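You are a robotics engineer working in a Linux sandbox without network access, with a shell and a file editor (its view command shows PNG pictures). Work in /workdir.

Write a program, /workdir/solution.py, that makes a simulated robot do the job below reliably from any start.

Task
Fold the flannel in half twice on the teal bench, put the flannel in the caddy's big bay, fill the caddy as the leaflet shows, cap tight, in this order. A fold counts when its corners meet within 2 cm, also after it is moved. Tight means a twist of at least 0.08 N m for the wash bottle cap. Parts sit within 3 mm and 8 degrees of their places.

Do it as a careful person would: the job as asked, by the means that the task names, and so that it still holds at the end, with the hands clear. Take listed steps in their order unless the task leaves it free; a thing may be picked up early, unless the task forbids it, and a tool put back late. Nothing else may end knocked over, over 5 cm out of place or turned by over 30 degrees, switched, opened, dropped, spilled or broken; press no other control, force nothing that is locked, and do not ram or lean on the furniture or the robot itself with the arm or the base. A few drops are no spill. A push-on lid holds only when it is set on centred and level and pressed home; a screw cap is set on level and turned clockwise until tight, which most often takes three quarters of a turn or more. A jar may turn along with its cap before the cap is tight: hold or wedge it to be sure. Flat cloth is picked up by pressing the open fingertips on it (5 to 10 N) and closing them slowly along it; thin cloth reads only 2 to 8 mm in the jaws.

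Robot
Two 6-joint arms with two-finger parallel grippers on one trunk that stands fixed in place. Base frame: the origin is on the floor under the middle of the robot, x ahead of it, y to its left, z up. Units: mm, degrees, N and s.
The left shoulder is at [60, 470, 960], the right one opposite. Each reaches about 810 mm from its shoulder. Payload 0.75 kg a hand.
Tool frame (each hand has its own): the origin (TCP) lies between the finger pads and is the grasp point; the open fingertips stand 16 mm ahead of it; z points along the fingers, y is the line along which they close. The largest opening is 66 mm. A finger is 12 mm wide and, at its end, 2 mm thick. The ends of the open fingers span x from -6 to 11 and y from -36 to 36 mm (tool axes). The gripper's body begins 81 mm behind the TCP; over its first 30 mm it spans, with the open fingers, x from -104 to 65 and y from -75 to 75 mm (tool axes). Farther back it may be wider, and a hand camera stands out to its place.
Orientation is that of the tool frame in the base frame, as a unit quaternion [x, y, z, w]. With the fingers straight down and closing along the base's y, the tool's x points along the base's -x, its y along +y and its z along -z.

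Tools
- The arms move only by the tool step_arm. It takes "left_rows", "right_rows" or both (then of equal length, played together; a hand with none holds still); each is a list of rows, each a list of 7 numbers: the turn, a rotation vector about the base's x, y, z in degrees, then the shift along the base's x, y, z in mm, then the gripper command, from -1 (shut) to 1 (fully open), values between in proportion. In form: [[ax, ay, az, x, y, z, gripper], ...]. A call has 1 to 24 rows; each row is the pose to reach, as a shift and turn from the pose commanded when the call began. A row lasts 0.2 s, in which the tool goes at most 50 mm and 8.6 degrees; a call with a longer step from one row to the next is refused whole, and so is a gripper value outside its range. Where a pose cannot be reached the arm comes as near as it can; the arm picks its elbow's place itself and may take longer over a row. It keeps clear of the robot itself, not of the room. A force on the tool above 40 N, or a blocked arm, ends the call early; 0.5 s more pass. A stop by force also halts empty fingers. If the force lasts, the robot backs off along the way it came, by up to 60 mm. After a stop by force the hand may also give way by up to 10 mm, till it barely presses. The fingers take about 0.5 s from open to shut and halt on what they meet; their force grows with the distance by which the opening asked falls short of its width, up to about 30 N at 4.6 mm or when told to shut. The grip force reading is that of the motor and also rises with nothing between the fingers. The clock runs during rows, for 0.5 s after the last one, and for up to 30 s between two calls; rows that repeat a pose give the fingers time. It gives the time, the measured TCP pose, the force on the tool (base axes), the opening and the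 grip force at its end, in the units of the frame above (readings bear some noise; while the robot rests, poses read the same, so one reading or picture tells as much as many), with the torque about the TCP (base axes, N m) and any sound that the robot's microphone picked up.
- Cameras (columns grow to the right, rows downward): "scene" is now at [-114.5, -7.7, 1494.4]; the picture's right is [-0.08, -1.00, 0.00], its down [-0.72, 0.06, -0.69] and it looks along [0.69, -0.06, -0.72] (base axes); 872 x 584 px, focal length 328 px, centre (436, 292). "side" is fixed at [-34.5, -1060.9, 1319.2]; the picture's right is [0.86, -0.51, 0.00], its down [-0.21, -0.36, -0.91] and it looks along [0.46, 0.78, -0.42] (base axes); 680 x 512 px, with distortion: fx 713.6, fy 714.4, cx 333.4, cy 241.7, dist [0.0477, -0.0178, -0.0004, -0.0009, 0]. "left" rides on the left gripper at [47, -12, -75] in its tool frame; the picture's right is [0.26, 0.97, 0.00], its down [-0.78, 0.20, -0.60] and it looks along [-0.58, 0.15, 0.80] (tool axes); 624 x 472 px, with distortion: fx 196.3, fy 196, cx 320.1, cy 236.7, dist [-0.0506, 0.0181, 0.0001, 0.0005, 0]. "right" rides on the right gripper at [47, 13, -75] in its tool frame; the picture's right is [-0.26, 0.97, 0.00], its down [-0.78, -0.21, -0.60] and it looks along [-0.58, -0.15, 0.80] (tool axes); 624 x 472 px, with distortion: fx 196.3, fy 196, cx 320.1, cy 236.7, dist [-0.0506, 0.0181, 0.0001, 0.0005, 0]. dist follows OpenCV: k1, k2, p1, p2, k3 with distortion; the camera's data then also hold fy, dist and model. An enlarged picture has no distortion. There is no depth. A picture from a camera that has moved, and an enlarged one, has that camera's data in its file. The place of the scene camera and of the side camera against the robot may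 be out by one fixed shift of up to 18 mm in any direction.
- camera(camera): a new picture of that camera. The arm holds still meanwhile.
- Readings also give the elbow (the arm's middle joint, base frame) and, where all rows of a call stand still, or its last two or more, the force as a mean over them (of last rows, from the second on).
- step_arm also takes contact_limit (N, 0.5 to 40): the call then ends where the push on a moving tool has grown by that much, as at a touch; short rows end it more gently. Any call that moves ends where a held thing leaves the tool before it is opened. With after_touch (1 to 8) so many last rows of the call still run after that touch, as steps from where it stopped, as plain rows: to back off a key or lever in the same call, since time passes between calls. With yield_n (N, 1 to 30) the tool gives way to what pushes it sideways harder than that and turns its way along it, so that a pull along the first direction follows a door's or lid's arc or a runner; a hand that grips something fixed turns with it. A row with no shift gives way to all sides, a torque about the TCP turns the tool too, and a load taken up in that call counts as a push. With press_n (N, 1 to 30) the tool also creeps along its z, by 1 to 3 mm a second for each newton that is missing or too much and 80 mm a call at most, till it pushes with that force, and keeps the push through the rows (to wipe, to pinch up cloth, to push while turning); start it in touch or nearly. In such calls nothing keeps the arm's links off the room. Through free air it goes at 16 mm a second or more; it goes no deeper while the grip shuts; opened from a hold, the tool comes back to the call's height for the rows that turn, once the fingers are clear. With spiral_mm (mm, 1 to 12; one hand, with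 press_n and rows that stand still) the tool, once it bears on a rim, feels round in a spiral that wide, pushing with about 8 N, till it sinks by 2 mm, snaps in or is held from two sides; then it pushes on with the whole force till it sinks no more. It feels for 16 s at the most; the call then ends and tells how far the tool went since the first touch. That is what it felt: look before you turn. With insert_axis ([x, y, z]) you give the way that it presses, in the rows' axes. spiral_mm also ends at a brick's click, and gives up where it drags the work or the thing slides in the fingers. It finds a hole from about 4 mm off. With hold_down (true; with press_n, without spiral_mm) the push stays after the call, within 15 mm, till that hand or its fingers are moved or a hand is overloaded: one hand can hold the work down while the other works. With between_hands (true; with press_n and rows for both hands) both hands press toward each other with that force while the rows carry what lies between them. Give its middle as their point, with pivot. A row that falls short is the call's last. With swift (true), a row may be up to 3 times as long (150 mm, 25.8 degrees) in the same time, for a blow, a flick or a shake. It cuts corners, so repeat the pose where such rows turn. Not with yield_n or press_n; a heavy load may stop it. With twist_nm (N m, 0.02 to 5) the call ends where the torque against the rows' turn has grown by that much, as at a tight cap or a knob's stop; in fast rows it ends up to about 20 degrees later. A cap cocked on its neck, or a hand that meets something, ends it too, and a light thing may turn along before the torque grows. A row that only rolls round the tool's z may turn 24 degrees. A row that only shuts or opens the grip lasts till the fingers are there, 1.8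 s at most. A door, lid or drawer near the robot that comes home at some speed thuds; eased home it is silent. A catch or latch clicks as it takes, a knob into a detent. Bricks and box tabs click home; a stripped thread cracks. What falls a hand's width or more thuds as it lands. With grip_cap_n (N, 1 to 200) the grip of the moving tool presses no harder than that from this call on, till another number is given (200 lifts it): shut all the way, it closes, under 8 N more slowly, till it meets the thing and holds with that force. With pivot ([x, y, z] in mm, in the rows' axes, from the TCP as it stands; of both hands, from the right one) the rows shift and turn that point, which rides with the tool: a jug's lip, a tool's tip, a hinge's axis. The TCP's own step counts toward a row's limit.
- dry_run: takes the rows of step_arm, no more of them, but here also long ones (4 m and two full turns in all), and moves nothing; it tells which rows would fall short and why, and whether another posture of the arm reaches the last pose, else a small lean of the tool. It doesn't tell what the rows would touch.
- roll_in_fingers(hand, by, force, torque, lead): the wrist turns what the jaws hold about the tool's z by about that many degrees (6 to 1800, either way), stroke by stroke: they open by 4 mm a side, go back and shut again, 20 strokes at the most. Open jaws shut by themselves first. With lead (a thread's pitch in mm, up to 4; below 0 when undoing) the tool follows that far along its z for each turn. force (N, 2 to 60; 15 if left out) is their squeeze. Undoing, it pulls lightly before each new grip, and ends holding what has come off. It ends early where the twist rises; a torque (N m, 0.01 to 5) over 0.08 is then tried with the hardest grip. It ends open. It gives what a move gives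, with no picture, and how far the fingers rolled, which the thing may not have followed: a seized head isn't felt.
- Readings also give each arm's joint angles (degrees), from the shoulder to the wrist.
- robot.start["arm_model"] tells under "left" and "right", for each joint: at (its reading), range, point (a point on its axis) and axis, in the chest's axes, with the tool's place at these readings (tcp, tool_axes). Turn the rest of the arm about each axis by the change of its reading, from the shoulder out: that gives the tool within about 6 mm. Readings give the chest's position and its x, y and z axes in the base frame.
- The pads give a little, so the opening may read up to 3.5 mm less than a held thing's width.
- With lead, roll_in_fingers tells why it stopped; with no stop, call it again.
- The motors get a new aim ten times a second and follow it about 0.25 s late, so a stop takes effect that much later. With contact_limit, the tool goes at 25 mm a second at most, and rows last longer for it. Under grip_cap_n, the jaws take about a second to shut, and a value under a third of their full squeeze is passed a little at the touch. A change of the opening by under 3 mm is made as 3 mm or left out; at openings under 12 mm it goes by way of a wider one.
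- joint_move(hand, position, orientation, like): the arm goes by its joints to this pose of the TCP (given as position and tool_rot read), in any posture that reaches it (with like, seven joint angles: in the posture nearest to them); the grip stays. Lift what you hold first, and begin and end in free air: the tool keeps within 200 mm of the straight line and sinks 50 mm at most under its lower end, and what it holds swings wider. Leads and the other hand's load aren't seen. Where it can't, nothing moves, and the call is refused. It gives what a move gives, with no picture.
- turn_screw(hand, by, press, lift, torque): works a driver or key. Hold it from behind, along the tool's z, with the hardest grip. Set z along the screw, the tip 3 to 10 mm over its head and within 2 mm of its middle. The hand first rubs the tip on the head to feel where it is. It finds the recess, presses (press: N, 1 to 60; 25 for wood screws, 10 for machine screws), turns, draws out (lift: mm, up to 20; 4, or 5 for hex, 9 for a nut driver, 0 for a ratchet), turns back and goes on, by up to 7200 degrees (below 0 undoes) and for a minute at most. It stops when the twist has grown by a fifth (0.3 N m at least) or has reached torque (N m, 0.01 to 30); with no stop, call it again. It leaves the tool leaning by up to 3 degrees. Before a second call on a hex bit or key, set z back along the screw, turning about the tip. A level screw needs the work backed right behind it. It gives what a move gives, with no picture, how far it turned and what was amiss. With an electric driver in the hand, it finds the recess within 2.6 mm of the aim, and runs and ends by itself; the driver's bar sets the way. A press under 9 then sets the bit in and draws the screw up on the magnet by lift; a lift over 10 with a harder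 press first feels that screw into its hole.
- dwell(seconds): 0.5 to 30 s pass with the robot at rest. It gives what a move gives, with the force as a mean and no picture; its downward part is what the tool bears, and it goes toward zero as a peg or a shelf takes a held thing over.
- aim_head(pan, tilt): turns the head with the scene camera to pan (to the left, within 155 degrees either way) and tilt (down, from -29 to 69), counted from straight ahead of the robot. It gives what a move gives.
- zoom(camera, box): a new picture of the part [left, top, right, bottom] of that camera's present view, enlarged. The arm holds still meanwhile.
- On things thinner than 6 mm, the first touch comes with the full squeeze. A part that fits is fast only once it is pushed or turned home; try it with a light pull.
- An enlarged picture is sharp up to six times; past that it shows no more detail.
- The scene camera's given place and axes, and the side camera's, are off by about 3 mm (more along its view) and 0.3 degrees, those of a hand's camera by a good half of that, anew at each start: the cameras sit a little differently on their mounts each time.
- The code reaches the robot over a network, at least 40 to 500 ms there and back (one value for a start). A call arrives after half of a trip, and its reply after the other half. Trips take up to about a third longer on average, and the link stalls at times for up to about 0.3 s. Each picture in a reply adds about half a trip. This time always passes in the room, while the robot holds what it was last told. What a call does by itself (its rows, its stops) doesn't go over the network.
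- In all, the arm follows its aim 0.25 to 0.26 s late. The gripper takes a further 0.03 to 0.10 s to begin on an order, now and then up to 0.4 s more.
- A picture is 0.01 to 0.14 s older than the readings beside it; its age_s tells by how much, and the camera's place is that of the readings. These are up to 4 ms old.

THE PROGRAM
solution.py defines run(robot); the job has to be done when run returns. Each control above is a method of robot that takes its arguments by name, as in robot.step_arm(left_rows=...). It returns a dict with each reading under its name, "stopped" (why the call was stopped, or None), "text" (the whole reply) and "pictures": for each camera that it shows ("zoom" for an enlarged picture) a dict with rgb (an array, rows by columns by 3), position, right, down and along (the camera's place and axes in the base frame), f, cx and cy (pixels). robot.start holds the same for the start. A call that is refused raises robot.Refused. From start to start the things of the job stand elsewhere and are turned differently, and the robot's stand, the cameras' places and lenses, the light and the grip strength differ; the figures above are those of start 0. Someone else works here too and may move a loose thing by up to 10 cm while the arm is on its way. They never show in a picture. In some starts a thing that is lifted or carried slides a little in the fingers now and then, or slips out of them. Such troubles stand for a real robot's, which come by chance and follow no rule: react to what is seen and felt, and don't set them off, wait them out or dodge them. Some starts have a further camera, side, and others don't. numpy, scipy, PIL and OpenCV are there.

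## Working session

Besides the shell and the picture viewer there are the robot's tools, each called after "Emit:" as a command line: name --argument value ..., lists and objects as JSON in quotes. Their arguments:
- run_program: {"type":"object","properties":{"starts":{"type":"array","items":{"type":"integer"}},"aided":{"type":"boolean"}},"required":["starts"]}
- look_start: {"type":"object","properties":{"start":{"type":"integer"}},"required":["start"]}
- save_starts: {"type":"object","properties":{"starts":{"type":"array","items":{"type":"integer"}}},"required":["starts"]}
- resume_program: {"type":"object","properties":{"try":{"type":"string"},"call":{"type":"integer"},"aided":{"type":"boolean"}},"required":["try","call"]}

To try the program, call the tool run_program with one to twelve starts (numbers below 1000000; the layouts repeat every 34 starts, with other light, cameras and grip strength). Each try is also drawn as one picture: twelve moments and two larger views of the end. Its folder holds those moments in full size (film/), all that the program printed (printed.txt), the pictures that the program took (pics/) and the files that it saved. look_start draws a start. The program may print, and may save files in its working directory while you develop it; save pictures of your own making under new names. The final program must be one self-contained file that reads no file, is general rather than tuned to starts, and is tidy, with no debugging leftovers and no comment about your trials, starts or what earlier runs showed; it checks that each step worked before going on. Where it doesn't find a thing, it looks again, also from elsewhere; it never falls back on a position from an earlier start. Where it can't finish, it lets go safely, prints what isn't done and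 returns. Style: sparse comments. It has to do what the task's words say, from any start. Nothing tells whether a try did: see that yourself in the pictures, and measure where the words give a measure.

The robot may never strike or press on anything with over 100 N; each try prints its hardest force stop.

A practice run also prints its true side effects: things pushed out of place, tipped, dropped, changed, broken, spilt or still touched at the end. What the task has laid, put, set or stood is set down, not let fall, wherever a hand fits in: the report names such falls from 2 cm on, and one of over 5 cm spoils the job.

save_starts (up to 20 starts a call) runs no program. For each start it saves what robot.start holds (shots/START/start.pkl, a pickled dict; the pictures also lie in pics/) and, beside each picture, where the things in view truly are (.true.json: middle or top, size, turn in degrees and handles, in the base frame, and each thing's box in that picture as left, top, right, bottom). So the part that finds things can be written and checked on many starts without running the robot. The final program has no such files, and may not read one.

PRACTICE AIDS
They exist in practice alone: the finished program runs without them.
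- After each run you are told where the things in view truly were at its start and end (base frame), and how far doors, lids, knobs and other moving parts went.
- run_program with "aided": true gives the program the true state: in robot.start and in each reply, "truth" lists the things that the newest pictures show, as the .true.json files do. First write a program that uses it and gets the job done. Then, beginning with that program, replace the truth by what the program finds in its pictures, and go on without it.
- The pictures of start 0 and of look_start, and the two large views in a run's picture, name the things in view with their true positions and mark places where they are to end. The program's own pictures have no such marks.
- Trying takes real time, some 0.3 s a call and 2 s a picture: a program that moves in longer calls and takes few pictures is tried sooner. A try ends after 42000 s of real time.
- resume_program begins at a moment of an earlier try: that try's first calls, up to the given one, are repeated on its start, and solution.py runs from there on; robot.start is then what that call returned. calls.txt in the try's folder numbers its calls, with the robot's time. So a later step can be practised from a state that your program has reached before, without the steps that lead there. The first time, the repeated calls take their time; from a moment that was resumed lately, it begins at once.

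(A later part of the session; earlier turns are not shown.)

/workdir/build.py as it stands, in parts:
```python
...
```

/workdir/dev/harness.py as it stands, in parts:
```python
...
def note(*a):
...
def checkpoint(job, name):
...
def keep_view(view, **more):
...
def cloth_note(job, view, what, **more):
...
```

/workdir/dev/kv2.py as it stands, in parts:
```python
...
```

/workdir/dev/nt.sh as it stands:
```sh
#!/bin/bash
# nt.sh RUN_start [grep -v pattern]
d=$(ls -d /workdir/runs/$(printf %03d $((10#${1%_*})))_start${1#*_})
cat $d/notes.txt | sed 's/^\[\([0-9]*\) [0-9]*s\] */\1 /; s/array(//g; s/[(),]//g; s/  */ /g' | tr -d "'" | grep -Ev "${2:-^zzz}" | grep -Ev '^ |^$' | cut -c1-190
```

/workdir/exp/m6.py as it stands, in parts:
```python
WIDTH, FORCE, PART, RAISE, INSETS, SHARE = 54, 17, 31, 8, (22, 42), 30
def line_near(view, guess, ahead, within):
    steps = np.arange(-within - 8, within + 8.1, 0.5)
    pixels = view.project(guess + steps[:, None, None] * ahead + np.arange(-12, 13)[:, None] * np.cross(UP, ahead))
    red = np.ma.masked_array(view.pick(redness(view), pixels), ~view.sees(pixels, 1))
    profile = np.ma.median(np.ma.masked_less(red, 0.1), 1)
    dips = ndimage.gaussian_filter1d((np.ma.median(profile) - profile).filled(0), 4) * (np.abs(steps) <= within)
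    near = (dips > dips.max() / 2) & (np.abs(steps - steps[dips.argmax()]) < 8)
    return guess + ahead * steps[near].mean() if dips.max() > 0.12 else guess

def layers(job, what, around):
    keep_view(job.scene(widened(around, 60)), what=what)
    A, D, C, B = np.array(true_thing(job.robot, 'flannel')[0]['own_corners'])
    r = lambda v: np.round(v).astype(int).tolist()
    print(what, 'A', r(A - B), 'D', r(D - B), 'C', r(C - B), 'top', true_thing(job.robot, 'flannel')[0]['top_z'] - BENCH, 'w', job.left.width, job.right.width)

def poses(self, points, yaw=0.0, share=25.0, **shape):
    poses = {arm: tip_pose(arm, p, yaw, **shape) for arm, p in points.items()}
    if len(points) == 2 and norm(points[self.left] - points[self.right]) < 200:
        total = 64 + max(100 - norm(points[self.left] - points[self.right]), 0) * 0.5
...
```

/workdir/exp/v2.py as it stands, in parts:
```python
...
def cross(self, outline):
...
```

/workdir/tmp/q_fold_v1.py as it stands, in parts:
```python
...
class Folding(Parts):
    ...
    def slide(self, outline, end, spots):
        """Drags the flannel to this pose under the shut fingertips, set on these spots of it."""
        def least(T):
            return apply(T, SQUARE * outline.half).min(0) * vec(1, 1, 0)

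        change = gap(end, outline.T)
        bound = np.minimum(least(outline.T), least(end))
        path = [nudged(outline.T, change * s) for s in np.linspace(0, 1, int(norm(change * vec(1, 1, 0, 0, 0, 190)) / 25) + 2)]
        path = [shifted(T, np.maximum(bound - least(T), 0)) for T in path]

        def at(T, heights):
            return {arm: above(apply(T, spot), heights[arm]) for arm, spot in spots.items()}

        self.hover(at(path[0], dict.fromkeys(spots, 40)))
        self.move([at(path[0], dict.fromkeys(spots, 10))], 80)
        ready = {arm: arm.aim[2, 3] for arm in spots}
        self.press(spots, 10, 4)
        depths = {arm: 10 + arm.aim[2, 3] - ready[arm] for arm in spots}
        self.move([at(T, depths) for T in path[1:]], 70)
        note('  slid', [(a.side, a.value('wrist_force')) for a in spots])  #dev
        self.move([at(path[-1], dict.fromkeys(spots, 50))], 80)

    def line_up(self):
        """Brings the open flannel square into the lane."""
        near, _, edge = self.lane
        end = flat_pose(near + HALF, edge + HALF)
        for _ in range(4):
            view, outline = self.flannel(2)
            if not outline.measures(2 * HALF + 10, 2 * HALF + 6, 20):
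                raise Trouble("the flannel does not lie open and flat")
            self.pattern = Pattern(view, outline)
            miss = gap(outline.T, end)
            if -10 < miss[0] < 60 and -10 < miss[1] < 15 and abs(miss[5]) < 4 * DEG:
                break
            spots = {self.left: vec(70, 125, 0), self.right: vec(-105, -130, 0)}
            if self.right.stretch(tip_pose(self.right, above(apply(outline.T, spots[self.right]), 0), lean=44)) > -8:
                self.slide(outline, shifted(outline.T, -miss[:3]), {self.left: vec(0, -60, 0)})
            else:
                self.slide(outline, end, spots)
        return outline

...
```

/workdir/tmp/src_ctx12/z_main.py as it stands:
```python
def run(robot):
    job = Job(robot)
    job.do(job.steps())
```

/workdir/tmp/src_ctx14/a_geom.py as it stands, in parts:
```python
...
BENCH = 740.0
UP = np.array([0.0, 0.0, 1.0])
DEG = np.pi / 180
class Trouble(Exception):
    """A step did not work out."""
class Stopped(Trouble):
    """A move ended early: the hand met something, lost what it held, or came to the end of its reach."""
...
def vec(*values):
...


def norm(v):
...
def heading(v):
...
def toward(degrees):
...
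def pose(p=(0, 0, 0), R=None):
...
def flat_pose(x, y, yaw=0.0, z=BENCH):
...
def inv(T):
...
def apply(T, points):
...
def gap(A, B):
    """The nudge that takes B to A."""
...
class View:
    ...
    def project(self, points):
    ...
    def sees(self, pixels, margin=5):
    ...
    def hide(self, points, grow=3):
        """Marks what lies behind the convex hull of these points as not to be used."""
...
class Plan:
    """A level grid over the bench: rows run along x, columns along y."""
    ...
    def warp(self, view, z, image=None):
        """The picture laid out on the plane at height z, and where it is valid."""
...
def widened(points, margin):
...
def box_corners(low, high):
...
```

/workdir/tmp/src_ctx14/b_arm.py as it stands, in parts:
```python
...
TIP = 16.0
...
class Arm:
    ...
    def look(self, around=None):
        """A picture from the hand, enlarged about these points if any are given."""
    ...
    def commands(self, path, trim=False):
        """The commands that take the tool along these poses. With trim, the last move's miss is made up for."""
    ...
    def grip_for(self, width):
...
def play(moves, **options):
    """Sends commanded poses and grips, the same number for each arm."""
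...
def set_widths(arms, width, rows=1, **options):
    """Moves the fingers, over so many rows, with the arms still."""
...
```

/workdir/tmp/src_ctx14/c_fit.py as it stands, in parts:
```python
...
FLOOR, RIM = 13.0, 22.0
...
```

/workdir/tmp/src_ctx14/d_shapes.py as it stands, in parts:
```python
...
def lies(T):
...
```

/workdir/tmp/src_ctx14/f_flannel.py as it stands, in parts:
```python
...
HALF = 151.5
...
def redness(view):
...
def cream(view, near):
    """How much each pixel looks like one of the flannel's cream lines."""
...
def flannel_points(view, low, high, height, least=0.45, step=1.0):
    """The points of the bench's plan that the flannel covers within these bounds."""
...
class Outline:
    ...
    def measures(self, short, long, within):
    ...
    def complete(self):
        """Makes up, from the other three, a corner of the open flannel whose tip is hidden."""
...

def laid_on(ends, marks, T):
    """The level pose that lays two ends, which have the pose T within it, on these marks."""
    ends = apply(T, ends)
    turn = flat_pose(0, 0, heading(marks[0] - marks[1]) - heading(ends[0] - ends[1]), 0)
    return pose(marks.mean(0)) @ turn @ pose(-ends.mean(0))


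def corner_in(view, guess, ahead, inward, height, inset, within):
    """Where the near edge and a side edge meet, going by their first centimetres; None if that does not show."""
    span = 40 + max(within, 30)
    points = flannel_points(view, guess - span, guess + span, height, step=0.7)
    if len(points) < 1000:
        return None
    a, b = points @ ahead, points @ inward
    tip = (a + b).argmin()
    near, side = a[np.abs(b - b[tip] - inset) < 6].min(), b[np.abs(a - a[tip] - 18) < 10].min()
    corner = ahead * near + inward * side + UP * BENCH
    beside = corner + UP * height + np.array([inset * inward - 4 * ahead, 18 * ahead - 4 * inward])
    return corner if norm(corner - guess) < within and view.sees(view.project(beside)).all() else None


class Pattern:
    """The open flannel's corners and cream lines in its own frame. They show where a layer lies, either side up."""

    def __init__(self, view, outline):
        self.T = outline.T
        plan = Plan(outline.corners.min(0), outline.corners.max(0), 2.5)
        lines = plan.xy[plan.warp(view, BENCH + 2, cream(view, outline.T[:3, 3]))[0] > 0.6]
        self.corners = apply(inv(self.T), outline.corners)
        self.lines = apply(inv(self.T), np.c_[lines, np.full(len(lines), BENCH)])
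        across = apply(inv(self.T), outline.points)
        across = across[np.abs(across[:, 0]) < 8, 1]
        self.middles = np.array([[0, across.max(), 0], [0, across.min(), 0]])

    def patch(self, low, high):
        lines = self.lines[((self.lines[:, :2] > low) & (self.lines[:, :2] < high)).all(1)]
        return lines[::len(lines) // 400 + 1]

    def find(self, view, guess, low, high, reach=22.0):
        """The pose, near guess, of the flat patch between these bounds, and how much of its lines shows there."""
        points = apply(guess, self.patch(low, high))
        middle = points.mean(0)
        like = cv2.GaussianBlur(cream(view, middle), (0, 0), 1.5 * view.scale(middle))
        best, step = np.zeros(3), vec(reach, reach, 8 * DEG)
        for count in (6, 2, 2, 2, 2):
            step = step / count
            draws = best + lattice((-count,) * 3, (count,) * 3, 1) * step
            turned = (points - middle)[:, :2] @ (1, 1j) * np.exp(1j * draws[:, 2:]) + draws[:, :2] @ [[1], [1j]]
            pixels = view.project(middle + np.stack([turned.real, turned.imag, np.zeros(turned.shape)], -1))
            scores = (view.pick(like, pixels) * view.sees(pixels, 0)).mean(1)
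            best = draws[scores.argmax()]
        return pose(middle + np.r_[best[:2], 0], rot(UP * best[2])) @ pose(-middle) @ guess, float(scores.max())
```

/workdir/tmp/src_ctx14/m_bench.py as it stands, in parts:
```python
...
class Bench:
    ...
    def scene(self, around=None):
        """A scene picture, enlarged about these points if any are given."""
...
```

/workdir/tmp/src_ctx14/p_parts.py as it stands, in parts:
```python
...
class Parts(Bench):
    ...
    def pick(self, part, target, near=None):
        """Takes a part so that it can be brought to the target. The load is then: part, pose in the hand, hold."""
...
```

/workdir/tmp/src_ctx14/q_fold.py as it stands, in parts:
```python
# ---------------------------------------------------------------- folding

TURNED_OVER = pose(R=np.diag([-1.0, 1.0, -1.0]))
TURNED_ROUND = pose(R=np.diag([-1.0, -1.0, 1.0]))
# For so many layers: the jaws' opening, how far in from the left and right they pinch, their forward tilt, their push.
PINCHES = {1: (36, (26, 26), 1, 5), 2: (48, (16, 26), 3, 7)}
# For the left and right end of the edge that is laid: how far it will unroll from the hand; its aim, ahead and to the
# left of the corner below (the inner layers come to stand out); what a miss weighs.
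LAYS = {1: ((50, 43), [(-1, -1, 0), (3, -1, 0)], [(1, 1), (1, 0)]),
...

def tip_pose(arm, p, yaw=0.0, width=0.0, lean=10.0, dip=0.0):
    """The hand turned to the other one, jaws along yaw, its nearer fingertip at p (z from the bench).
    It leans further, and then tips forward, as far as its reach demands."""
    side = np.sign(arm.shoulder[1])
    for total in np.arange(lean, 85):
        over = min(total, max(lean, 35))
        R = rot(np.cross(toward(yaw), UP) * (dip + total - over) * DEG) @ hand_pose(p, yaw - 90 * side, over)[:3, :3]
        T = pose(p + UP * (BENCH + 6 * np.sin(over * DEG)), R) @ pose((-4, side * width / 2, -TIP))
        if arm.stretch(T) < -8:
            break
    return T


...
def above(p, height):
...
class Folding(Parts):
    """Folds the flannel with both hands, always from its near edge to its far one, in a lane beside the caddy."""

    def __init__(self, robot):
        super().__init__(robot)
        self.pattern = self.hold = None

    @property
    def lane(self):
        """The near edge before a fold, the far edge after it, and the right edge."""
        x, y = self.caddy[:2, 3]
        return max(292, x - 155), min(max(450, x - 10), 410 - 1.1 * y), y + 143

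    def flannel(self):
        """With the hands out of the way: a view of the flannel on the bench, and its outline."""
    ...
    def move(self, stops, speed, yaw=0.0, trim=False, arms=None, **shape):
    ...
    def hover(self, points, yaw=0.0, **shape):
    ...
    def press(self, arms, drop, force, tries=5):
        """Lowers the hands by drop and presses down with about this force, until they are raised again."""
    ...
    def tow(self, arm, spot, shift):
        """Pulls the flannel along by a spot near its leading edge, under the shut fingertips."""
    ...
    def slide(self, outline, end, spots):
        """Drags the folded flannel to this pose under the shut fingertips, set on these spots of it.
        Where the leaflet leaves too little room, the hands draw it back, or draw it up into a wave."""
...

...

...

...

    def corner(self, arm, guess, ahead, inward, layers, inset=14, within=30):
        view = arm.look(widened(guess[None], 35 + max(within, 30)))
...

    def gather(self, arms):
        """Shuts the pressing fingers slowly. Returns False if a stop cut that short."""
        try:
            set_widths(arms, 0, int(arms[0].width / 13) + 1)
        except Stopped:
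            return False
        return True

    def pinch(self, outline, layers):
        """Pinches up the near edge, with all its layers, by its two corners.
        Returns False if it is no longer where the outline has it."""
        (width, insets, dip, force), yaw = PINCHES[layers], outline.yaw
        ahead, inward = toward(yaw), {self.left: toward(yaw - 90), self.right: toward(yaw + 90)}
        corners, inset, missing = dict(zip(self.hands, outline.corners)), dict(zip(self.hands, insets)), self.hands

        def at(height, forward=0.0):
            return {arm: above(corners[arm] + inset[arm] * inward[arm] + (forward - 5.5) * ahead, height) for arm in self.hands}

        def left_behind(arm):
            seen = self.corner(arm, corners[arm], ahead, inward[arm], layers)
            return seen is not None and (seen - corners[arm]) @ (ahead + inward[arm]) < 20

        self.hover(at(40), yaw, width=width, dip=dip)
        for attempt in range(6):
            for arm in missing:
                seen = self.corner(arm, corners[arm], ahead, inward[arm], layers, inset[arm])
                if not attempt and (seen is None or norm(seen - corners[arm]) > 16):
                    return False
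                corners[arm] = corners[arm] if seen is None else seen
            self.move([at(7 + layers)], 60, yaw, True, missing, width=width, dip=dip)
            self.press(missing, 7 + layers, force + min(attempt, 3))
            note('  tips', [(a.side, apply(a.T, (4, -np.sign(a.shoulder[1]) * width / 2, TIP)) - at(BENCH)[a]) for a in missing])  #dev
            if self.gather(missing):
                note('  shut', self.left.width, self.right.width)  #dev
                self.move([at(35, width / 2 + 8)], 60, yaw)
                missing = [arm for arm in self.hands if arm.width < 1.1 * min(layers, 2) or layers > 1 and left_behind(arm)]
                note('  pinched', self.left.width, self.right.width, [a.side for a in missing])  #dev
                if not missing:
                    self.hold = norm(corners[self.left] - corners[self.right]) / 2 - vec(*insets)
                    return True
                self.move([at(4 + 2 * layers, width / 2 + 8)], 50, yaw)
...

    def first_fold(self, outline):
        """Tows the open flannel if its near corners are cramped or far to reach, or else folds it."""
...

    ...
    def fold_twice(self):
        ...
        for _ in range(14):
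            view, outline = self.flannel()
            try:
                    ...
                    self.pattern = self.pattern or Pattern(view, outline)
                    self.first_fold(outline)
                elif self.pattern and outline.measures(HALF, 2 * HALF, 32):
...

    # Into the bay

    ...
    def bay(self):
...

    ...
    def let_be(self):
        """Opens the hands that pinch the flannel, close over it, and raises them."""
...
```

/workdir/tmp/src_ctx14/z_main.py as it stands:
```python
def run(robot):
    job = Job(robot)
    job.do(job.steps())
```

View /workdir/tmp/a.png

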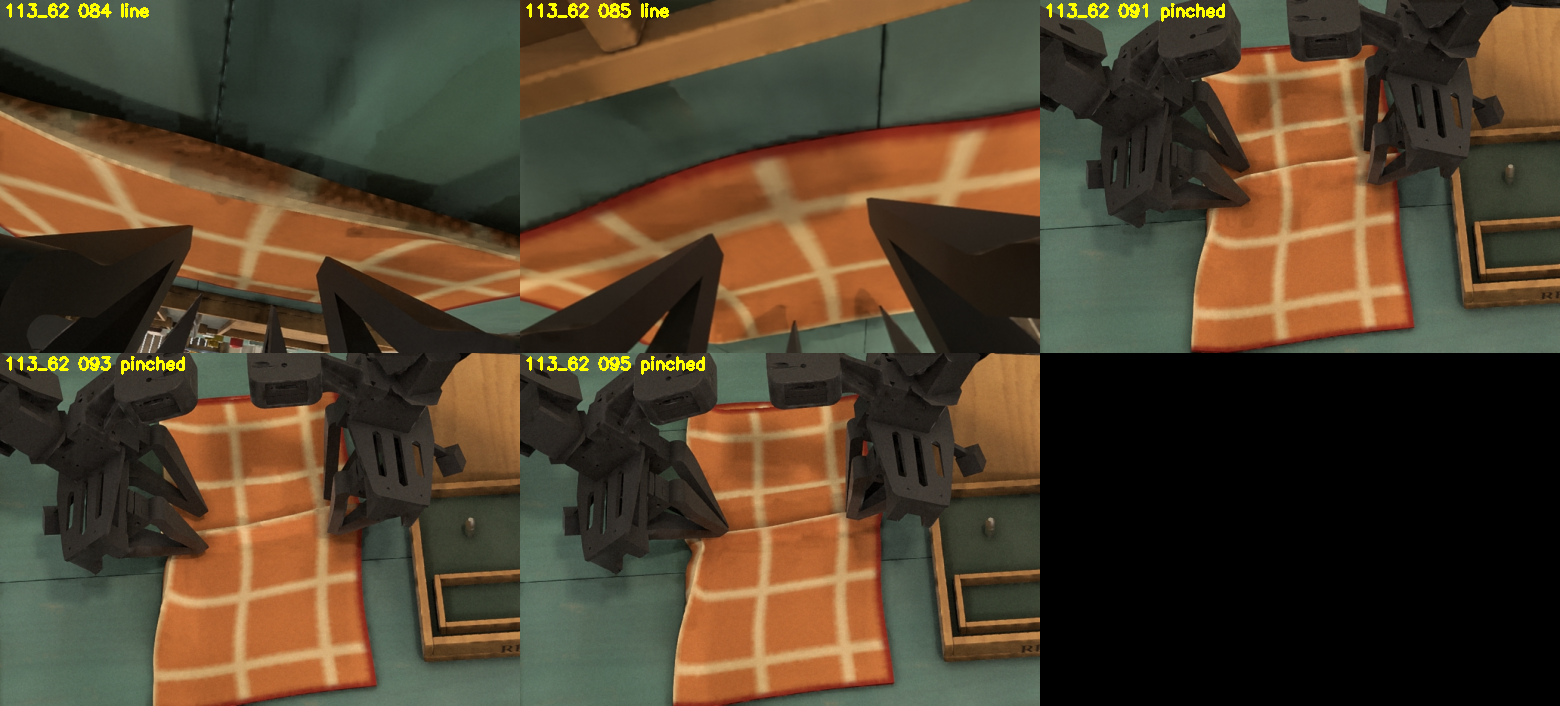

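```bash
cd /workdir/dev && cat > /tmp/e.py <<'EOF'
from ed import sub
import re
p='/workdir/src/q_fold.py'; s=open(p).read()
head_old=s[:s.index('def tip_pose')]
s=s.replace(head_old,'''# ---------------------------------------------------------------- folding

# The second fold, for the left and right end of the edge that is laid: how far it will unroll from the hand; its aim,
# ahead and to the left of the corner below; what a miss weighs.
BITES, SPARE, WEIGHTS = vec(31, 31), np.array([(0, 0, 0), (-4, 0, 0)]), np.array([(0.2, 0.2), (1, 1)])


''')
a=s.index('    def corner(self, arm, guess'); b=s.index('    # Into the bay')
s=s[:a]+'''    def gather(self, arms):
        """Shuts the pressing fingers slowly. Returns False if a stop cut that short."""
        try:
            set_widths(arms, 0, int(arms[0].width / 13) + 1)
        except Stopped:
            return False
        return True

    def apart(self, middle, yaw=0.0, lifts=(0, 0)):
        return {arm: middle + toward(yaw + 90) * out + UP * lift for arm, out, lift in zip(self.hands, self.hold * (1, -1), lifts)}

    # The first fold

    def pinch_middle(self, outline):
        """Pinches up a ridge along the open flannel's middle line. Returns the two points that are held,
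        or None if the flannel is no longer where the outline has it."""
        yaw, width, missing = outline.yaw, 38, self.hands
        ahead, (near_left, near_right, far_right, far_left) = toward(yaw), outline.corners + 1.5 * UP
        points = {self.left: (near_left + far_left) / 2 + 30 * toward(yaw - 90), self.right: (near_right + far_right) / 2 + 30 * toward(yaw + 90)}

        def at(height):
            return {arm: above(p - ahead * width / 2, height) for arm, p in points.items()}

        def centred(arm):
            view = arm.look(widened(points[arm][None], 60))
            lines = [line_near(view, points[arm] + way * 42 * ahead, ahead, 12) for way in (-1, 1)]
            keep_view(view, what='ridge', seen=[p for p in lines if p is not None]); note('  ridge', arm.side, arm.width, [p if p is None else (p - points[arm]) @ ahead for p in lines])  #dev
            return 1.1 < arm.width < 7

        self.hover(at(35), yaw, width=width)
        for attempt in range(5):
            self.move([at(18)], 50, yaw, True, missing, width=width)
            for arm in missing:
                view = arm.look(widened(points[arm][None], 40))
                seen = line_near(view, points[arm], ahead, 16)
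                note('  line', arm.side, seen if seen is None else (seen - points[arm]) @ ahead); keep_view(view, what='line', seen=seen)  #dev
                if seen is None and not attempt:
                    return None
                points[arm] = points[arm] if seen is None else seen
            self.move([at(9)], 40, yaw, True, missing, width=width)
            self.press(missing, 9, 6 + attempt)
            note('  tips', [(a.side, apply(a.T, (4, 0, TIP)) - points[a]) for a in missing])  #dev
            if self.gather(missing):
                missing = [arm for arm in missing if not centred(arm)]
                if not missing:
                    return points
            set_widths(missing, width, 2)
        raise Trouble("the flannel could not be pinched up")

    def first_fold(self, outline):
        """Brings the open flannel within reach of both hands, or else lifts it by its middle line and lays it down halved."""
        x, y = self.caddy[:2, 3]
        place = flat_pose(max(x - 55, 380), y + 125 + HALF, 0)
        back = np.clip(305 - min(place[0, 3], outline.T[0, 3]), -110, 0)
        spots = {self.left: vec(back, 120, 0), self.right: vec(back, -125, 0)}

        def reach(T, spot):
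            return norm((apply(T, spot) - self.right.shoulder)[:2])

        room = outline.corners[1:3, 1].min() - y - 120
        if reach(outline.T, spots[self.right]) > 705 and room > 12:
            return self.tow(self.left, apply(outline.T, (np.clip(6 * outline.yaw, -50, 90), -130, 0)), toward(-90) * room)
        if abs(outline.yaw) > 10 or outline.T[0, 3] < 340 or reach(outline.T, (0, -121, 0)) > max(reach(place, (0, -121, 0)) + 10, 660):
            return self.slide(outline, place, spots)
        checkpoint(self, 'placed')  #dev
        self.pattern = Pattern(self.flannel_view, outline)
        points = self.pinch_middle(outline)
        if not points:
            return
        self.hold = np.full(2, norm(points[self.left] - points[self.right]) / 2)
        crease = vec(max(x - 162, 305), y + 135 + HALF, 0)
        self.move([{arm: above(p, height) for arm, p in points.items()} for height in (60, 160)], 80, outline.yaw)
        self.move([self.apart(crease + (160, 0, 155))], 80, dip=15)
        self.move([self.apart(crease + (ahead, 0, height)) for ahead, height in ((145, 138), (95, 108), (45, 62))], 80, dip=15)
        self.move([self.apart(crease + (0, 0, 12))], 70, dip=8)
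        set_widths(self.hands, 20, 2)
        self.move([self.apart(crease + (-10, 0, 25)), self.apart(crease + (0, 0, 70))], 60, width=20)
        checkpoint(self, 'fold1')  #dev

    # The second fold

    def corner(self, arm, guess, ahead, inward, inset=14, within=30):
        view = arm.look(widened(guess[None], 35 + max(within, 30)))
        view.hide(apply(self.caddy, box_corners((-165, -103, 0), (165, 103, RIM))), 6)
        seen = corner_in(view, guess, ahead, inward, 3, inset, within)
        note('  corner', arm.side, seen if seen is None else (seen[:2], (seen - guess)[:2])); keep_view(view, what='corner', guess=guess, seen=seen)  #dev
        return seen

    def pinch_end(self, outline):
        """Pinches up the near edge, with both its layers, by its two corners.
        Returns False if it is no longer where the outline has it."""
        yaw, width, dip, insets = outline.yaw, 48, 3, vec(16, 26)
        ahead, inward = toward(yaw), {self.left: toward(yaw - 90), self.right: toward(yaw + 90)}
        corners, inset, missing = dict(zip(self.hands, outline.corners)), dict(zip(self.hands, insets)), self.hands

        def at(height, forward=0.0):
            return {arm: above(corners[arm] + inset[arm] * inward[arm] + (forward - 5.5) * ahead, height) for arm in self.hands}

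        def left_behind(arm):
            seen = self.corner(arm, corners[arm], ahead, inward[arm])
            return seen is not None and (seen - corners[arm]) @ (ahead + inward[arm]) < 20

        self.hover(at(40), yaw, width=width, dip=dip)
        for attempt in range(6):
            for arm in missing:
                seen = self.corner(arm, corners[arm], ahead, inward[arm], inset[arm])
                if not attempt and (seen is None or norm(seen - corners[arm]) > 16):
                    return False
                corners[arm] = corners[arm] if seen is None else seen
            self.move([at(9)], 60, yaw, True, missing, width=width, dip=dip)
            self.press(missing, 9, 7 + min(attempt, 3))
            note('  tips', [(a.side, apply(a.T, (4, -np.sign(a.shoulder[1]) * width / 2, TIP)) - at(BENCH)[a]) for a in missing])  #dev
            if self.gather(missing):
                note('  shut', self.left.width, self.right.width)  #dev
                self.move([at(35, width / 2 + 8)], 60, yaw)
                missing = [arm for arm in self.hands if arm.width < 2.2 or left_behind(arm)]
                note('  pinched', self.left.width, self.right.width, [a.side for a in missing])  #dev
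                if not missing:
                    self.hold = norm(corners[self.left] - corners[self.right]) / 2 - insets
                    return True
                self.move([at(8, width / 2 + 8)], 50, yaw)
            set_widths(missing, width, 2)
            self.move([at(40)], 60, yaw, False, missing, width=width, dip=dip)
        raise Trouble("the flannel could not be pinched up")

    def far_corners(self, marks, doubts):
        """Corrects the marks of the far corners that lie on the bench, each by no more than its doubt, which then shrinks."""
        for k, (arm, way) in enumerate(zip(self.hands, (-90, 90))):
            seen = self.corner(arm, marks[k], toward(180), toward(way), within=doubts[k])
            if seen is not None:
                marks[k], doubts[k] = (marks[k] + seen) / 2 if doubts[k] < 10 else seen, 8

    def draw_back(self, outline):
        """Draws the held flannel into the lane. Returns the marks of its far corners, and their doubts."""
        _, far, edge = self.lane
        track, cramp, lifts = edge + outline.half[1] - 3, max(450 - far, 0), np.zeros(2)
        for _ in range(2):
            self.move([self.apart(vec(far - back + cramp, track, height + cramp), lifts=lifts)
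                       for back, height in ((190, 85), (232, 100))], 90)
            self.move([self.apart(vec(far - 130, track, 92))], 80)
            marks, doubts = vec(far, track, BENCH) + np.outer((1, -1), toward(90)) * HALF / 2, [55, 55]
            self.far_corners(marks, doubts)
            lifts = np.clip(marks[:, 0] - far, 0, 35)
            if lifts.max() < 12:
                break
        return marks, doubts

    def laid_ends(self, marks):
        """Where the ends of the held edge will lie once it unrolls: roughly by the crease, then finely by the pattern."""
        middle, frame = marks.mean(0), flat_pose(*marks.mean(0)[:2], heading(marks[0] - marks[1]) - 90)
        view = self.scene(widened(np.r_[marks, marks - (HALF + 10, 0, 0)], 30))
        local = apply(inv(frame), flannel_points(view, middle - (220, 170, 0), middle + (0, 170, 0), 7))
        crease = np.median([local[np.abs(local[:, 1] - y) < 6, 0].min(initial=0) for y in (-40, 0, 40)])
        if not -190 < crease < -100:
            raise Stopped("the flannel did not follow the hands")
        ends = self.pattern.ends
        guess = laid_on(ends, marks + UP * 10 + frame[:3, 0] * (2 * crease + 288))
        T, score = self.pattern.find(view, guess)
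        note('  crease', crease, score, gap(T, guess)[:2]); cloth_note(self, view, 'over', marks=marks, ends=apply(T, ends), lines=apply(T, self.pattern.lines))  #dev
        return apply(T if score > 0.45 else guess, ends)

    def lay_over(self, outline):
        """Lays the held edge on the far one, and anew while it misses."""
        marks, doubts = self.draw_back(outline)
        yaw = heading(marks[0] - marks[1]) - 90
        ahead, points = toward(yaw), self.apart(above((marks + SPARE).mean(0), 15), yaw)
        points = {arm: points[arm] - ahead * bite for arm, bite in zip(self.hands, BITES)}

        def arc(*stops):
            return [{arm: above(p - ahead * back, height) for arm, p in points.items()} for back, height in stops]

        for left in (4, 3, 2, 1, 0):
            self.move(arc((45, 80), (17, 52), (4, 28), (0, 15)), 70, yaw)
            self.far_corners(marks, doubts)
            at = self.laid_ends(marks)
            hinge, misses = at.mean(0) - ahead * HALF, (marks + SPARE - at)[:, :2] * WEIGHTS
            ways = (np.stack([np.tile(ahead, (2, 1)), np.cross(UP, at - hinge)], -1)[:, :2] * WEIGHTS[..., None]).reshape(4, 2)
            slip, turn = np.linalg.lstsq(ways, misses.ravel(), rcond=None)[0]
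            note('  over', (marks + SPARE - at)[:, :2].round(1).tolist(), slip, turn / DEG)  #dev
            if not left or np.abs(ways @ (slip, turn)).max() < (2.8 if left > 1 else 4):
                break
            self.move(arc((25, 50), (70, 88)), 80, yaw)
            points = {arm: p + ahead * slip * 1.15 + np.cross(UP, p - hinge) * turn * 0.8 for arm, p in points.items()}
        checkpoint(self, 'over')  #dev
        self.unroll(points, at, yaw)
        cloth_note(self, self.scene(widened(marks, 30)), 'unrolled')  #dev

    def unroll(self, points, ends, yaw):
        """Opens the jaws forward from where the nearer fingers are, so that the edge unrolls, and strokes it out to its ends."""
        widths, ahead = vec(12, 22, 34, 50), toward(yaw)
        poses = [self.poses(points, yaw, width=width) for width in widths]
        play({arm: (arm.commands([P[arm] for P in poses]), arm.grip_for(widths)) for arm in self.hands})
        points = {arm: above(points[arm] + ahead * ((end - points[arm]) @ ahead - 8), 9) for arm, end in zip(self.hands, ends)}
        self.move([points], 50, yaw, width=44, dip=8)
        self.press(self.hands, 5, 4, 2)
        self.move([{arm: above(p, 35) for arm, p in points.items()}], 80, yaw, width=44, dip=8)

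    def second_fold(self, outline):
        """Turns the halved flannel lengthwise into the lane, with its crease to the left, or else folds it again."""
        near, _, edge = self.lane
        crosswise = outline.half[0] < outline.half[1]
        if crosswise or abs(outline.yaw) > 15 or norm(outline.corners[:2].mean(0)[:2] - (near, edge + HALF / 2)) > 35:
            spots = apply(flat_pose(0, 0, 90 * crosswise, 0), [(110, 52, 0), (-130, -55, 0)])
            self.slide(outline, flat_pose(near + HALF, edge + HALF / 2, -4 - 90 * crosswise), dict(zip(self.hands, spots)))
            checkpoint(self, 'turned')  #dev
        elif self.pinch_end(outline):
            self.lay_over(outline)
            checkpoint(self, 'fold2')  #dev

    def fold_twice(self):
        """Looks at the flannel before each step, and goes by the size that it has."""
        for _ in range(14):
            self.flannel_view, outline = self.flannel()
            try:
                if outline.measures(HALF, HALF, 28):
                    return
                if outline.measures(2 * HALF, 2 * HALF + 8, 30):
                    outline.complete()
                    self.first_fold(outline)
                elif self.pattern and outline.measures(HALF, 2 * HALF, 32):
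                    self.second_fold(outline)
                else:
                    raise Trouble("the flannel does not lie flat and square")
            except Stopped:
                self.let_be()
        raise Trouble("the flannel could not be taken by its corners")

'''+s[b:]
s=s.replace('self.pattern = Pattern(self.flannel_view, outline)','self.pattern = Pattern(view, outline)').replace('def first_fold(self, outline)','def first_fold(self, view, outline)').replace('self.first_fold(outline)','self.first_fold(view, outline)').replace('self.flannel_view, outline =','view, outline =')
s=s.replace('"""Folds the flannel with both hands, always from its near edge to its far one, in a lane beside the caddy."""','"""Folds the flannel with both hands beside the caddy, and brings it into the bay."""')
s=s.replace('"""The near edge before a fold, the far edge after it, and the right edge."""','"""For the second fold: the near edge before it, the far edge after it, and the right edge."""')
s=s.replace('Drags the folded flannel to this pose','Drags the flannel to this pose')
open(p,'w').write(s)

p='/workdir/src/f_flannel.py'; s=open(p).read()
a=s.index('def laid_on'); b=s.index('def corner_in')
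s=s[:a]+'''def line_near(view, guess, ahead, within):
    """Where a cream line that runs square to ahead passes near guess; None if none shows."""
    steps = np.arange(-within - 8, within + 8.1, 0.5)
    pixels = view.project(guess + steps[:, None, None] * ahead + np.arange(-12, 13)[:, None] * np.cross(UP, ahead))
    red = np.ma.masked_array(view.pick(redness(view), pixels), ~view.sees(pixels, 1))
    profile = np.ma.median(np.ma.masked_less(red, 0.1), 1)
    dips = ndimage.gaussian_filter1d((np.ma.median(profile) - profile).filled(0), 4) * (np.abs(steps) <= within)
    near = (dips > dips.max() / 2) & (np.abs(steps - steps[dips.argmax()]) < 8)
    return guess + ahead * steps[near].mean() if dips.max() > 0.12 else None


def laid_on(ends, marks):
    """The level pose that lays two ends on these marks."""
    turn = flat_pose(0, 0, heading(marks[0] - marks[1]) - heading(ends[0] - ends[1]), 0)
    return pose(marks.mean(0)) @ turn @ pose(-ends.mean(0))


'''+s[b:]
a=s.index('class Pattern:'); b=s.index('        middle = points.mean(0)\n        like')
s=s[:a]+'''class Pattern:
    """The near right quarter of the open flannel, which comes to lie on top: the ends of its right edge, and its cream
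    lines as far as they will lie flat. They show where that quarter lies."""

    def __init__(self, view, outline):
        plan = Plan(outline.corners.min(0), outline.corners.max(0), 2.5)
        lines = plan.xy[plan.warp(view, BENCH + 2, cream(view, outline.T[:3, 3]))[0] > 0.6]
        lines, points, corner = (apply(inv(outline.T), p) for p in (np.c_[lines, np.full(len(lines), BENCH)], outline.points, outline.corners[1]))
        self.lines = lines[((lines[:, :2] > (-200, -85)) & (lines[:, :2] < -15)).all(1)]
        self.ends = np.array([(0, points[np.abs(points[:, 0]) < 8, 1].min(), 0), corner])

    def find(self, view, guess, reach=22.0):
        """The quarter's pose near guess, and how much of its lines shows there."""
        points = apply(guess, self.lines)
'''+s[b:]
open(p,'w').write(s)
EOF
python3 - < /tmp/e.py; cd .. ; cat exp/f8.py; grep -n "def travel" -A22 src/p_parts.py
```

```text
def experiment(job):
    steps = job.steps()
    job.do(steps[job.caddy is not None:3])
182:    def travel(self, T, load=None, arm=None, **options):
183-        """Takes a hand up, over everything and down to T. load: points of what it holds, in its frame."""
184-        arm = arm or self.right
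185-        arm.sync()
186-        points = hand_points(arm.width) if load is None else np.r_[hand_points(arm.width), load]
187-        solids = self.solids() + [Solid(flat_pose(0, 0), 2000, 2000, -100, 20 if load is not None else 85)]
188-        for height in range(0, 260, 10):
189-            ends = [arm.raised(end, height) for end in (arm.aim, T)]
190-            way = arm.arc(*ends, 25)
191-            if clearance(way, points, solids).min() >= 14:
192-                break
193-        arm.go(ends[0], *arm.arc(*ends)[1:], T, **options)
194-
195-    # Handling
196-
197-    def still_fits(self, part, G, doubt):
198-        """Brings the part's pose up to date from close by. Returns whether the planned grasp of it is still good."""
199-        planned, part.T = part.T, self.closely(part, doubt)
200-        if part.T is None or norm(gap(part.T, planned) * vec(1, 1, 0, 0, 0, 40)) > 15:
201-            return False
202-        return self.right.stretch(part.T @ G) < 0
203-
204-    def pick(self, part, target, near=None):
```

```bash
cd /workdir && ./build.py exp/f8.py
```

```text
2381 lines
```

Emit:
run_program --starts '[22,24,5]' --aided true

```text
start 22: the program ran to its end; ended at 465 s after 237 calls; force stops 0; side effects: none; picture: runs/116_start22/film.png
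truly, at the start (base frame, mm): flannel middle [457.0, 353.0, 741.0], its own corners [[275.0, 479.0, 741.0], [329.0, 183.0, 741.0], [629.0, 231.0, 741.0], [575.0, 528.0, 743.0]], 100% lying open; teal bench top [570.0, 130.0, 740.0], turned -90.0 degrees; caddy's big bay top [501.0, -20.0, 748.0], turned -90.0 degrees; velvet record brush middle [435.0, -164.0, 758.0], turned -8.0 degrees; record wash bottle middle [445.0, -243.0, 780.0], turned -81.0 degrees; record weight middle [620.0, -204.0, 758.0], turned 111.0 degrees; spindle adapter middle [417.0, -315.0, 749.0], turned 29.0 degrees; spindle adapter middle [609.0, -391.0, 749.0], turned 157.0 degrees; stylus brush middle [498.0, -343.0, 760.0], turned 39.0 degrees; wash bottle cap middle [339.0, -261.0, 749.0], turned 100.0 degrees; record care caddy middle [435.0, -20.0, 761.0], turned -90.0 degrees; brush stand middle [545.0, -185.0, 749.0], turned 180.0 degrees
truly, at the end (base frame, mm): flannel middle [500.0, 3.0, 753.0], its own corners [[583.0, 62.0, 749.0], [578.0, 47.0, 756.0], [577.0, 82.0, 749.0], [583.0, 59.0, 752.0]], 27% lying open; teal bench top [570.0, 130.0, 740.0], turned -90.0 degrees; caddy's big bay top [502.0, -15.0, 748.0], turned -89.0 degrees; velvet record brush middle [435.0, -164.0, 758.0], turned -8.0 degrees; record wash bottle middle [445.0, -243.0, 780.0], turned -81.0 degrees; record weight middle [620.0, -204.0, 758.0], turned 111.0 degrees; spindle adapter middle [417.0, -315.0, 749.0], turned 29.0 degrees; spindle adapter middle [609.0, -391.0, 749.0], turned 157.0 degrees; stylus brush middle [498.0, -343.0, 760.0], turned 39.0 degrees; wash bottle cap middle [339.0, -261.0, 749.0], turned 100.0 degrees; brush stand middle [545.0, -185.0, 749.0], turned 180.0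 degrees

start 24: the program ran to its end; ended at 436 s after 229 calls; force stops 0; side effects: none; picture: runs/116_start24/film.png
truly, at the start (base frame, mm): flannel middle [406.0, 283.0, 741.0], its own corners [[210.0, 385.0, 741.0], [301.0, 98.0, 741.0], [592.0, 184.0, 741.0], [501.0, 472.0, 743.0]], 100% lying open; teal bench top [520.0, 80.0, 740.0], turned -90.0 degrees; caddy's big bay top [451.0, -70.0, 748.0], turned -90.0 degrees; velvet record brush middle [486.0, -302.0, 758.0], turned -178.0 degrees; record wash bottle middle [569.0, -226.0, 780.0], turned 74.0 degrees; record weight middle [655.0, -370.0, 758.0], turned -44.0 degrees; spindle adapter middle [381.0, -317.0, 749.0], turned 168.0 degrees; spindle adapter middle [318.0, -422.0, 749.0], turned -52.0 degrees; stylus brush middle [253.0, -250.0, 760.0], turned -116.0 degrees; wash bottle cap middle [305.0, -262.0, 749.0], turned 152.0 degrees; record care caddy middle [385.0, -70.0, 761.0], turned -90.0 degrees; leaflet middle [716.0, 76.0, 873.0], turned -98.0 degrees; brush stand middle [495.0, -235.0, 749.0], turned 180.0 degrees
truly, at the end (base frame, mm): flannel middle [448.0, -44.0, 754.0], its own corners [[522.0, 23.0, 749.0], [513.0, -1.0, 769.0], [527.0, 18.0, 752.0], [517.0, 22.0, 751.0]], 27% lying open; teal bench top [520.0, 80.0, 740.0], turned -90.0 degrees; caddy's big bay top [453.0, -66.0, 748.0], turned -89.0 degrees; velvet record brush middle [486.0, -302.0, 758.0], turned -178.0 degrees; record wash bottle middle [569.0, -226.0, 780.0], turned 74.0 degrees; record weight middle [655.0, -370.0, 758.0], turned -44.0 degrees; spindle adapter middle [381.0, -317.0, 749.0], turned 168.0 degrees; spindle adapter middle [318.0, -422.0, 749.0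], turned -52.0 degrees; stylus brush middle [253.0, -250.0, 760.0], turned -116.0 degrees; wash bottle cap middle [305.0, -262.0, 749.0], turned 152.0 degrees; brush stand middle [495.0, -235.0, 749.0], turned 180.0 degrees

start 5: the program ran to its end; ended at 463 s after 236 calls; force stops 0; side effects: none; picture: runs/116_start5/film.png
truly, at the start (base frame, mm): flannel middle [511.0, 173.0, 741.0], its own corners [[325.0, 294.0, 741.0], [388.0, -1.0, 741.0], [686.0, 56.0, 741.0], [624.0, 352.0, 743.0]], 100% lying open; teal bench top [670.0, -20.0, 740.0], turned -90.0 degrees; caddy's big bay top [601.0, -170.0, 748.0], turned -90.0 degrees; velvet record brush middle [376.0, -417.0, 758.0], turned 109.0 degrees; record wash bottle middle [774.0, -379.0, 780.0], turned -127.0 degrees; record weight middle [617.0, -405.0, 758.0], turned -59.0 degrees; spindle adapter middle [705.0, -390.0, 749.0], turned -115.0 degrees; spindle adapter middle [484.0, -492.0, 749.0], turned -58.0 degrees; stylus brush middle [503.0, -429.0, 760.0], turned -48.0 degrees; wash bottle cap middle [541.0, -359.0, 749.0], turned -131.0 degrees; record care caddy middle [535.0, -170.0, 761.0], turned -90.0 degrees
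truly, at the end (base frame, mm): flannel middle [589.0, -163.0, 755.0], its own corners [[618.0, -76.0, 749.0], [648.0, -89.0, 751.0], [640.0, -76.0, 753.0], [623.0, -80.0, 751.0]], 26% lying open; teal bench top [670.0, -20.0, 740.0], turned -90.0 degrees; caddy's big bay top [601.0, -172.0, 748.0], turned -90.0 degrees; velvet record brush middle [376.0, -417.0, 758.0], turned 109.0 degrees; record wash bottle middle [774.0, -379.0, 780.0], turned -127.0 degrees; record weight middle [617.0, -405.0, 758.0], turned -59.0 degrees; spindle adapter middle [705.0, -390.0, 749.0], turned -115.0 degrees; spindle adapter middle [484.0, -492.0, 749.0], turned -58.0 degrees; stylus brush middle [503.0, -429.0, 760.0], turned -48.0 degrees; wash bottle cap middle [541.0, -359.0, 749.0], turned -131.0 degrees; brush stand middle [645.0, -335.0, 749.0], turned -180.0 degrees; record care caddy middle [535.0, -172.0, 761.0], turned -90.0 degrees
```

```bash
cd /workdir/dev && python3 corners.py 116_22 116_24 116_5 | grep -v "patted\|pressed" | cut -c1-200; for s in 22 24 5; do echo == $s; ./nt.sh 116_$s | grep "pinched\|over \|STOP\|shut\|ridge\|line \|towed\|TROUBLE" | grep -v outline | head -30 | cut -c1-130; done
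```

```text
== 116_22
081 flannel   A-B [ 1  3 -3]  D-C [-3 -3 -2]
096 flannel   A-B [ 0  4 -3]  D-C [-3 -5 -2]
134 unrolled  A[ 1 4 -3]       D[ -10 -5  3]    C[ -12 21 13]    zB 4 max 28 (2d 26)
139 flannel   A[ 1 4 -3]       D[ -10 -5  3]    C[ -12 21 13]    zB 4 max 28 (2d 26)
140 packet    A[ 1 4 -3]       D[ -10 -5  3]    C[ -12 21 13]    zB 4 max 28 (2d 26)
159 packet    A[ 1 4 -3]       D[ -8 -5 3]      C[ -12 21 13]    zB 4 max 28 (2d 26)
170 packet    A[ 1 4 -3]       D[ -8 -5 3]      C[ -11 25  4]    zB 4 max 30 (2d 30)
189 packet    A[ 0 3 -3]       D[ -7 -5 2]      C[ -12 24  5]    zB 4 max 30 (2d 30)
216 packet    A[ 0 3 -2]       D[ -2 -13  4]    C[ -10 24  3]    zB 11 max 38 (2d 38)
225 packet    A[ 0 3 -3]       D[ -2 -12  5]    C[ -8 20 0]      zB 12 max 33 (2d 33)
237 packet    A[ 0 3 -3]       D[ -3 -13  4]    C[ -9 22 -3]     zB 12 max 36 (2d 35)
== 116_24
068 flannel   A-B [ 5  0 -3]  D-C [-9  1 -1]
082 flannel   A-B [ 4  0 -3]  D-C [-9  1 -6]
129 unrolled  A[ 4 1 -2]       D[ -12 -8 15]    C[ 13 7 7]       zB 3 max 30 (2d 29)
136 flannel   A[ 4 1 -2]       D[ -12 -8 15]    C[ 13 7 7]       zB 3 max 30 (2d 29)
137 packet    A[ 4 1 -2]       D[ -12 -8 15]    C[ 13 7 7]       zB 3 max 30 (2d 29)
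155 packet    A[ 5 1 -2]       D[ -6 -10 17]    C[ 11 10 2]      zB 3 max 31 (2d 27)
166 packet    A[ 5 1 -2]       D[ -5 -11 11]    C[ 12 9 1]       zB 3 max 28 (2d 26)
184 packet    A[ 5 1 -2]       D[ -4 -10  9]    C[ 12 10 1]      zB 3 max 27 (2d 25)
209 packet    A[ 5 0 -2]       D[  1 -17 12]    C[ 9 16 2]       zB 11 max 36 (2d 34)
218 packet    A[ 6 0 -2]       D[  4 -19 15]    C[ 11 7 0]       zB 11 max 30 (2d 26)
229 packet    A[ 5 1 -2]       D[ -2 -23 18]    C[ 10 -3 1]      zB 11 max 33 (2d 26)
== 116_5
068 flannel   A-B [ 3  3 -3]  D-C [-4 -4 -2]
082 flannel   A-B [ 2  3 -3]  D-C [-3 -5 -7]
122 unrolled  A[ -2 9 -2]      D[ -23 -94 16]   C[ 17 5 1]       zB 3 max 108 (2d 107)
127 flannel   A[ -2 9 -2]      D[ -23 -94 16]   C[ 17 5 1]       zB 3 max 108 (2d 107)
128 packet    A[ -2 9 -2]      D[ -23 -94 16]   C[ 17 5 1]       zB 3 max 108 (2d 107)
145 packet    A[ 0 9 -2]       D[ -26 -97 15]   C[ 20 6 2]       zB 3 max 113 (2d 112)
156 packet    A[ 0 8 -2]       D[ -25 -97 15]   C[ 20 6 1]       zB 3 max 113 (2d 113)
173 packet    A[ -1 8 -2]      D[ -25 -96 15]   C[ 20 6 1]       zB 3 max 113 (2d 112)
190 packet    A[ -1 8 -2]      D[ -25 -97 15]   C[ 20 5 1]       zB 3 max 113 (2d 112)
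216 packet    A[ 2 10 -2]      D[ 22 -20  0]    C[ 21 6 1]       zB 11 max 36 (2d 36)
225 packet    A[ 0 6 -2]       D[ 20 -19  6]    C[ 19 0 1]       zB 11 max 33 (2d 32)
236 packet    A[ -4 5 -2]      D[ 21 -16  0]    C[ 17 -1 2]      zB 11 max 33 (2d 33)
== 22
36 towed [ 0. -83. 0.] [-7.7 5.2 8.2] 0.07
44 towed [ 0. -34. 0.] [-5. 6.1 7.9] 0.19
63 line left 3.00
64 line right -0.50
69 ridge left 2.20 [np.float64-37.49999999999996 np.float6446.75]
70 ridge right 2.20 [np.float64-41.25 np.float6440.49999999999996]
107 shut 4.30 2.50
110 pinched 4.30 2.50 []
118 TRUE over [[432 115 1] [396 125 18] [396 121 17] [429 116 4]] top 36.00 AB 4 DC 4 max 41
118 over [[-20.7 5.0] [2.6 4.3]] -1.12 2.10
123 TRUE over [[432 114 1] [394 128 16] [395 123 15] [428 115 4]] top 34.00 AB 5 DC 5 max 43
123 over [[-13.7 2.3] [6.9 0.2]] 5.35 0.58
128 TRUE over [[431 114 1] [402 128 17] [403 124 17] [427 114 4]] top 36.00 AB 5 DC 4 max 36
128 over [[-17.2 2.5] [2.5 -1.3]] 1.90 -0.09
237 CHECKPOINT stowed
== 24
49 line left 4.50
50 line right 0.00
56 ridge left 2.80 [np.float64-37.99999999999999 np.float6446.249999999999964]
57 ridge right 2.80 [np.float64-40.49999999999997 np.float6441.25000000000001]
90 STOP stopped in row 2 left hand: the held thing left the tool; the commanded pose is now the measured one
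90 STOPPED stopped in row 2 left hand: the held thing left the tool; the commanded pose is now the measured one
97 shut 6.20 5.00
100 pinched 2.50 4.70 []
108 TRUE over [[448 88 1] [410 108 14] [410 94 15] [447 92 4]] top 35.00 AB 5 DC 14 max 45
108 over [[-3.5 -21.5] [-14.8 -18.6]] -6.64 -6.71
113 TRUE over [[449 86 1] [395 94 8] [395 80 10] [448 90 4]] top 35.00 AB 5 DC 14 max 55
113 over [[-10.1 -3.3] [-2.9 0.2]] -3.36 0.15
118 TRUE over [[449 86 1] [394 95 11] [395 81 14] [447 90 4]] top 35.00 AB 5 DC 14 max 57
118 over [[-6.4 -7.6] [-2.7 -3.6]] -1.32 -1.34
123 TRUE over [[448 85 1] [390 93 12] [390 79 15] [446 89 4]] top 35.00 AB 5 DC 14 max 60
123 over [[-5.2 -4.5] [2.0 -0.3]] 1.82 -0.07
229 CHECKPOINT stowed
== 5
48 line left 5.75
49 line right 0.00
56 ridge left 4.00 [np.float64-42.00000000000002 np.float6444.00000000000005]
57 ridge right 2.80 [np.float64-40.75000000000001 np.float6440.74999999999995]
90 shut 3.70 3.10
93 pinched 3.10 2.50 []
101 TRUE over [[500 -46 1] [471 -28 19] [468 -34 18] [491 -44 7]] top 40.00 AB 11 DC 7 max 39
101 over [[-38.5 -9.1] [-27.5 -7.4]] -20.79 -4.53
106 TRUE over [[499 -47 1] [443 -29 19] [440 -35 18] [491 -44 5]] top 40.00 AB 9 DC 7 max 63
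106 over [[-20.0 5.8] [3.2 2.6]] -0.12 1.59
111 TRUE over [[498 -47 1] [443 -27 19] [440 -33 18] [490 -44 5]] top 39.00 AB 9 DC 7 max 62
111 over [[-19.8 1.6] [-22.9 6.1]] -24.24 0.67
116 TRUE over [[498 -47 1] [416 -21 18] [413 -27 17] [490 -44 4]] top 38.00 AB 9 DC 7 max 89
116 over [[-0.6 -2.1] [-3.7 2.2]] -4.45 0.45
236 CHECKPOINT stowed
```

```bash
cd /workdir/dev && python3 kv2.py 4 480 116_22:over,unrolled 116_5:over,unrolled 116_24:unrolled; for s in 22 24 5; do ./nt.sh 116_$s | grep "crease" | head -5 | tr '\n' ' '; echo; done
```

```text
10
118 crease -138.98 0.66 [13.02 22.53] 123 crease -142.04 0.70 [11.68 23.26] 128 crease -135.94 0.71 [ 2.95 23.65] 198 crease 2.20 
108 crease -135.20 0.62 [-13.19 11.87] 113 crease -132.06 0.61 [-14.27 12.67] 118 crease -134.09 0.60 [-13.84 13.21] 123 crease -138.09 0.59 [-7.18 13.83] 191 crease 2.20 
101 crease -122.22 0.47 [-2.05 29.62] 106 crease -134.74 0.54 [ 8.04 23.46] 111 crease -134.15 0.43 [11.96 23.19] 116 crease -143.91 0.39 [ 5.64 30.81] 198 crease 3.10 
```

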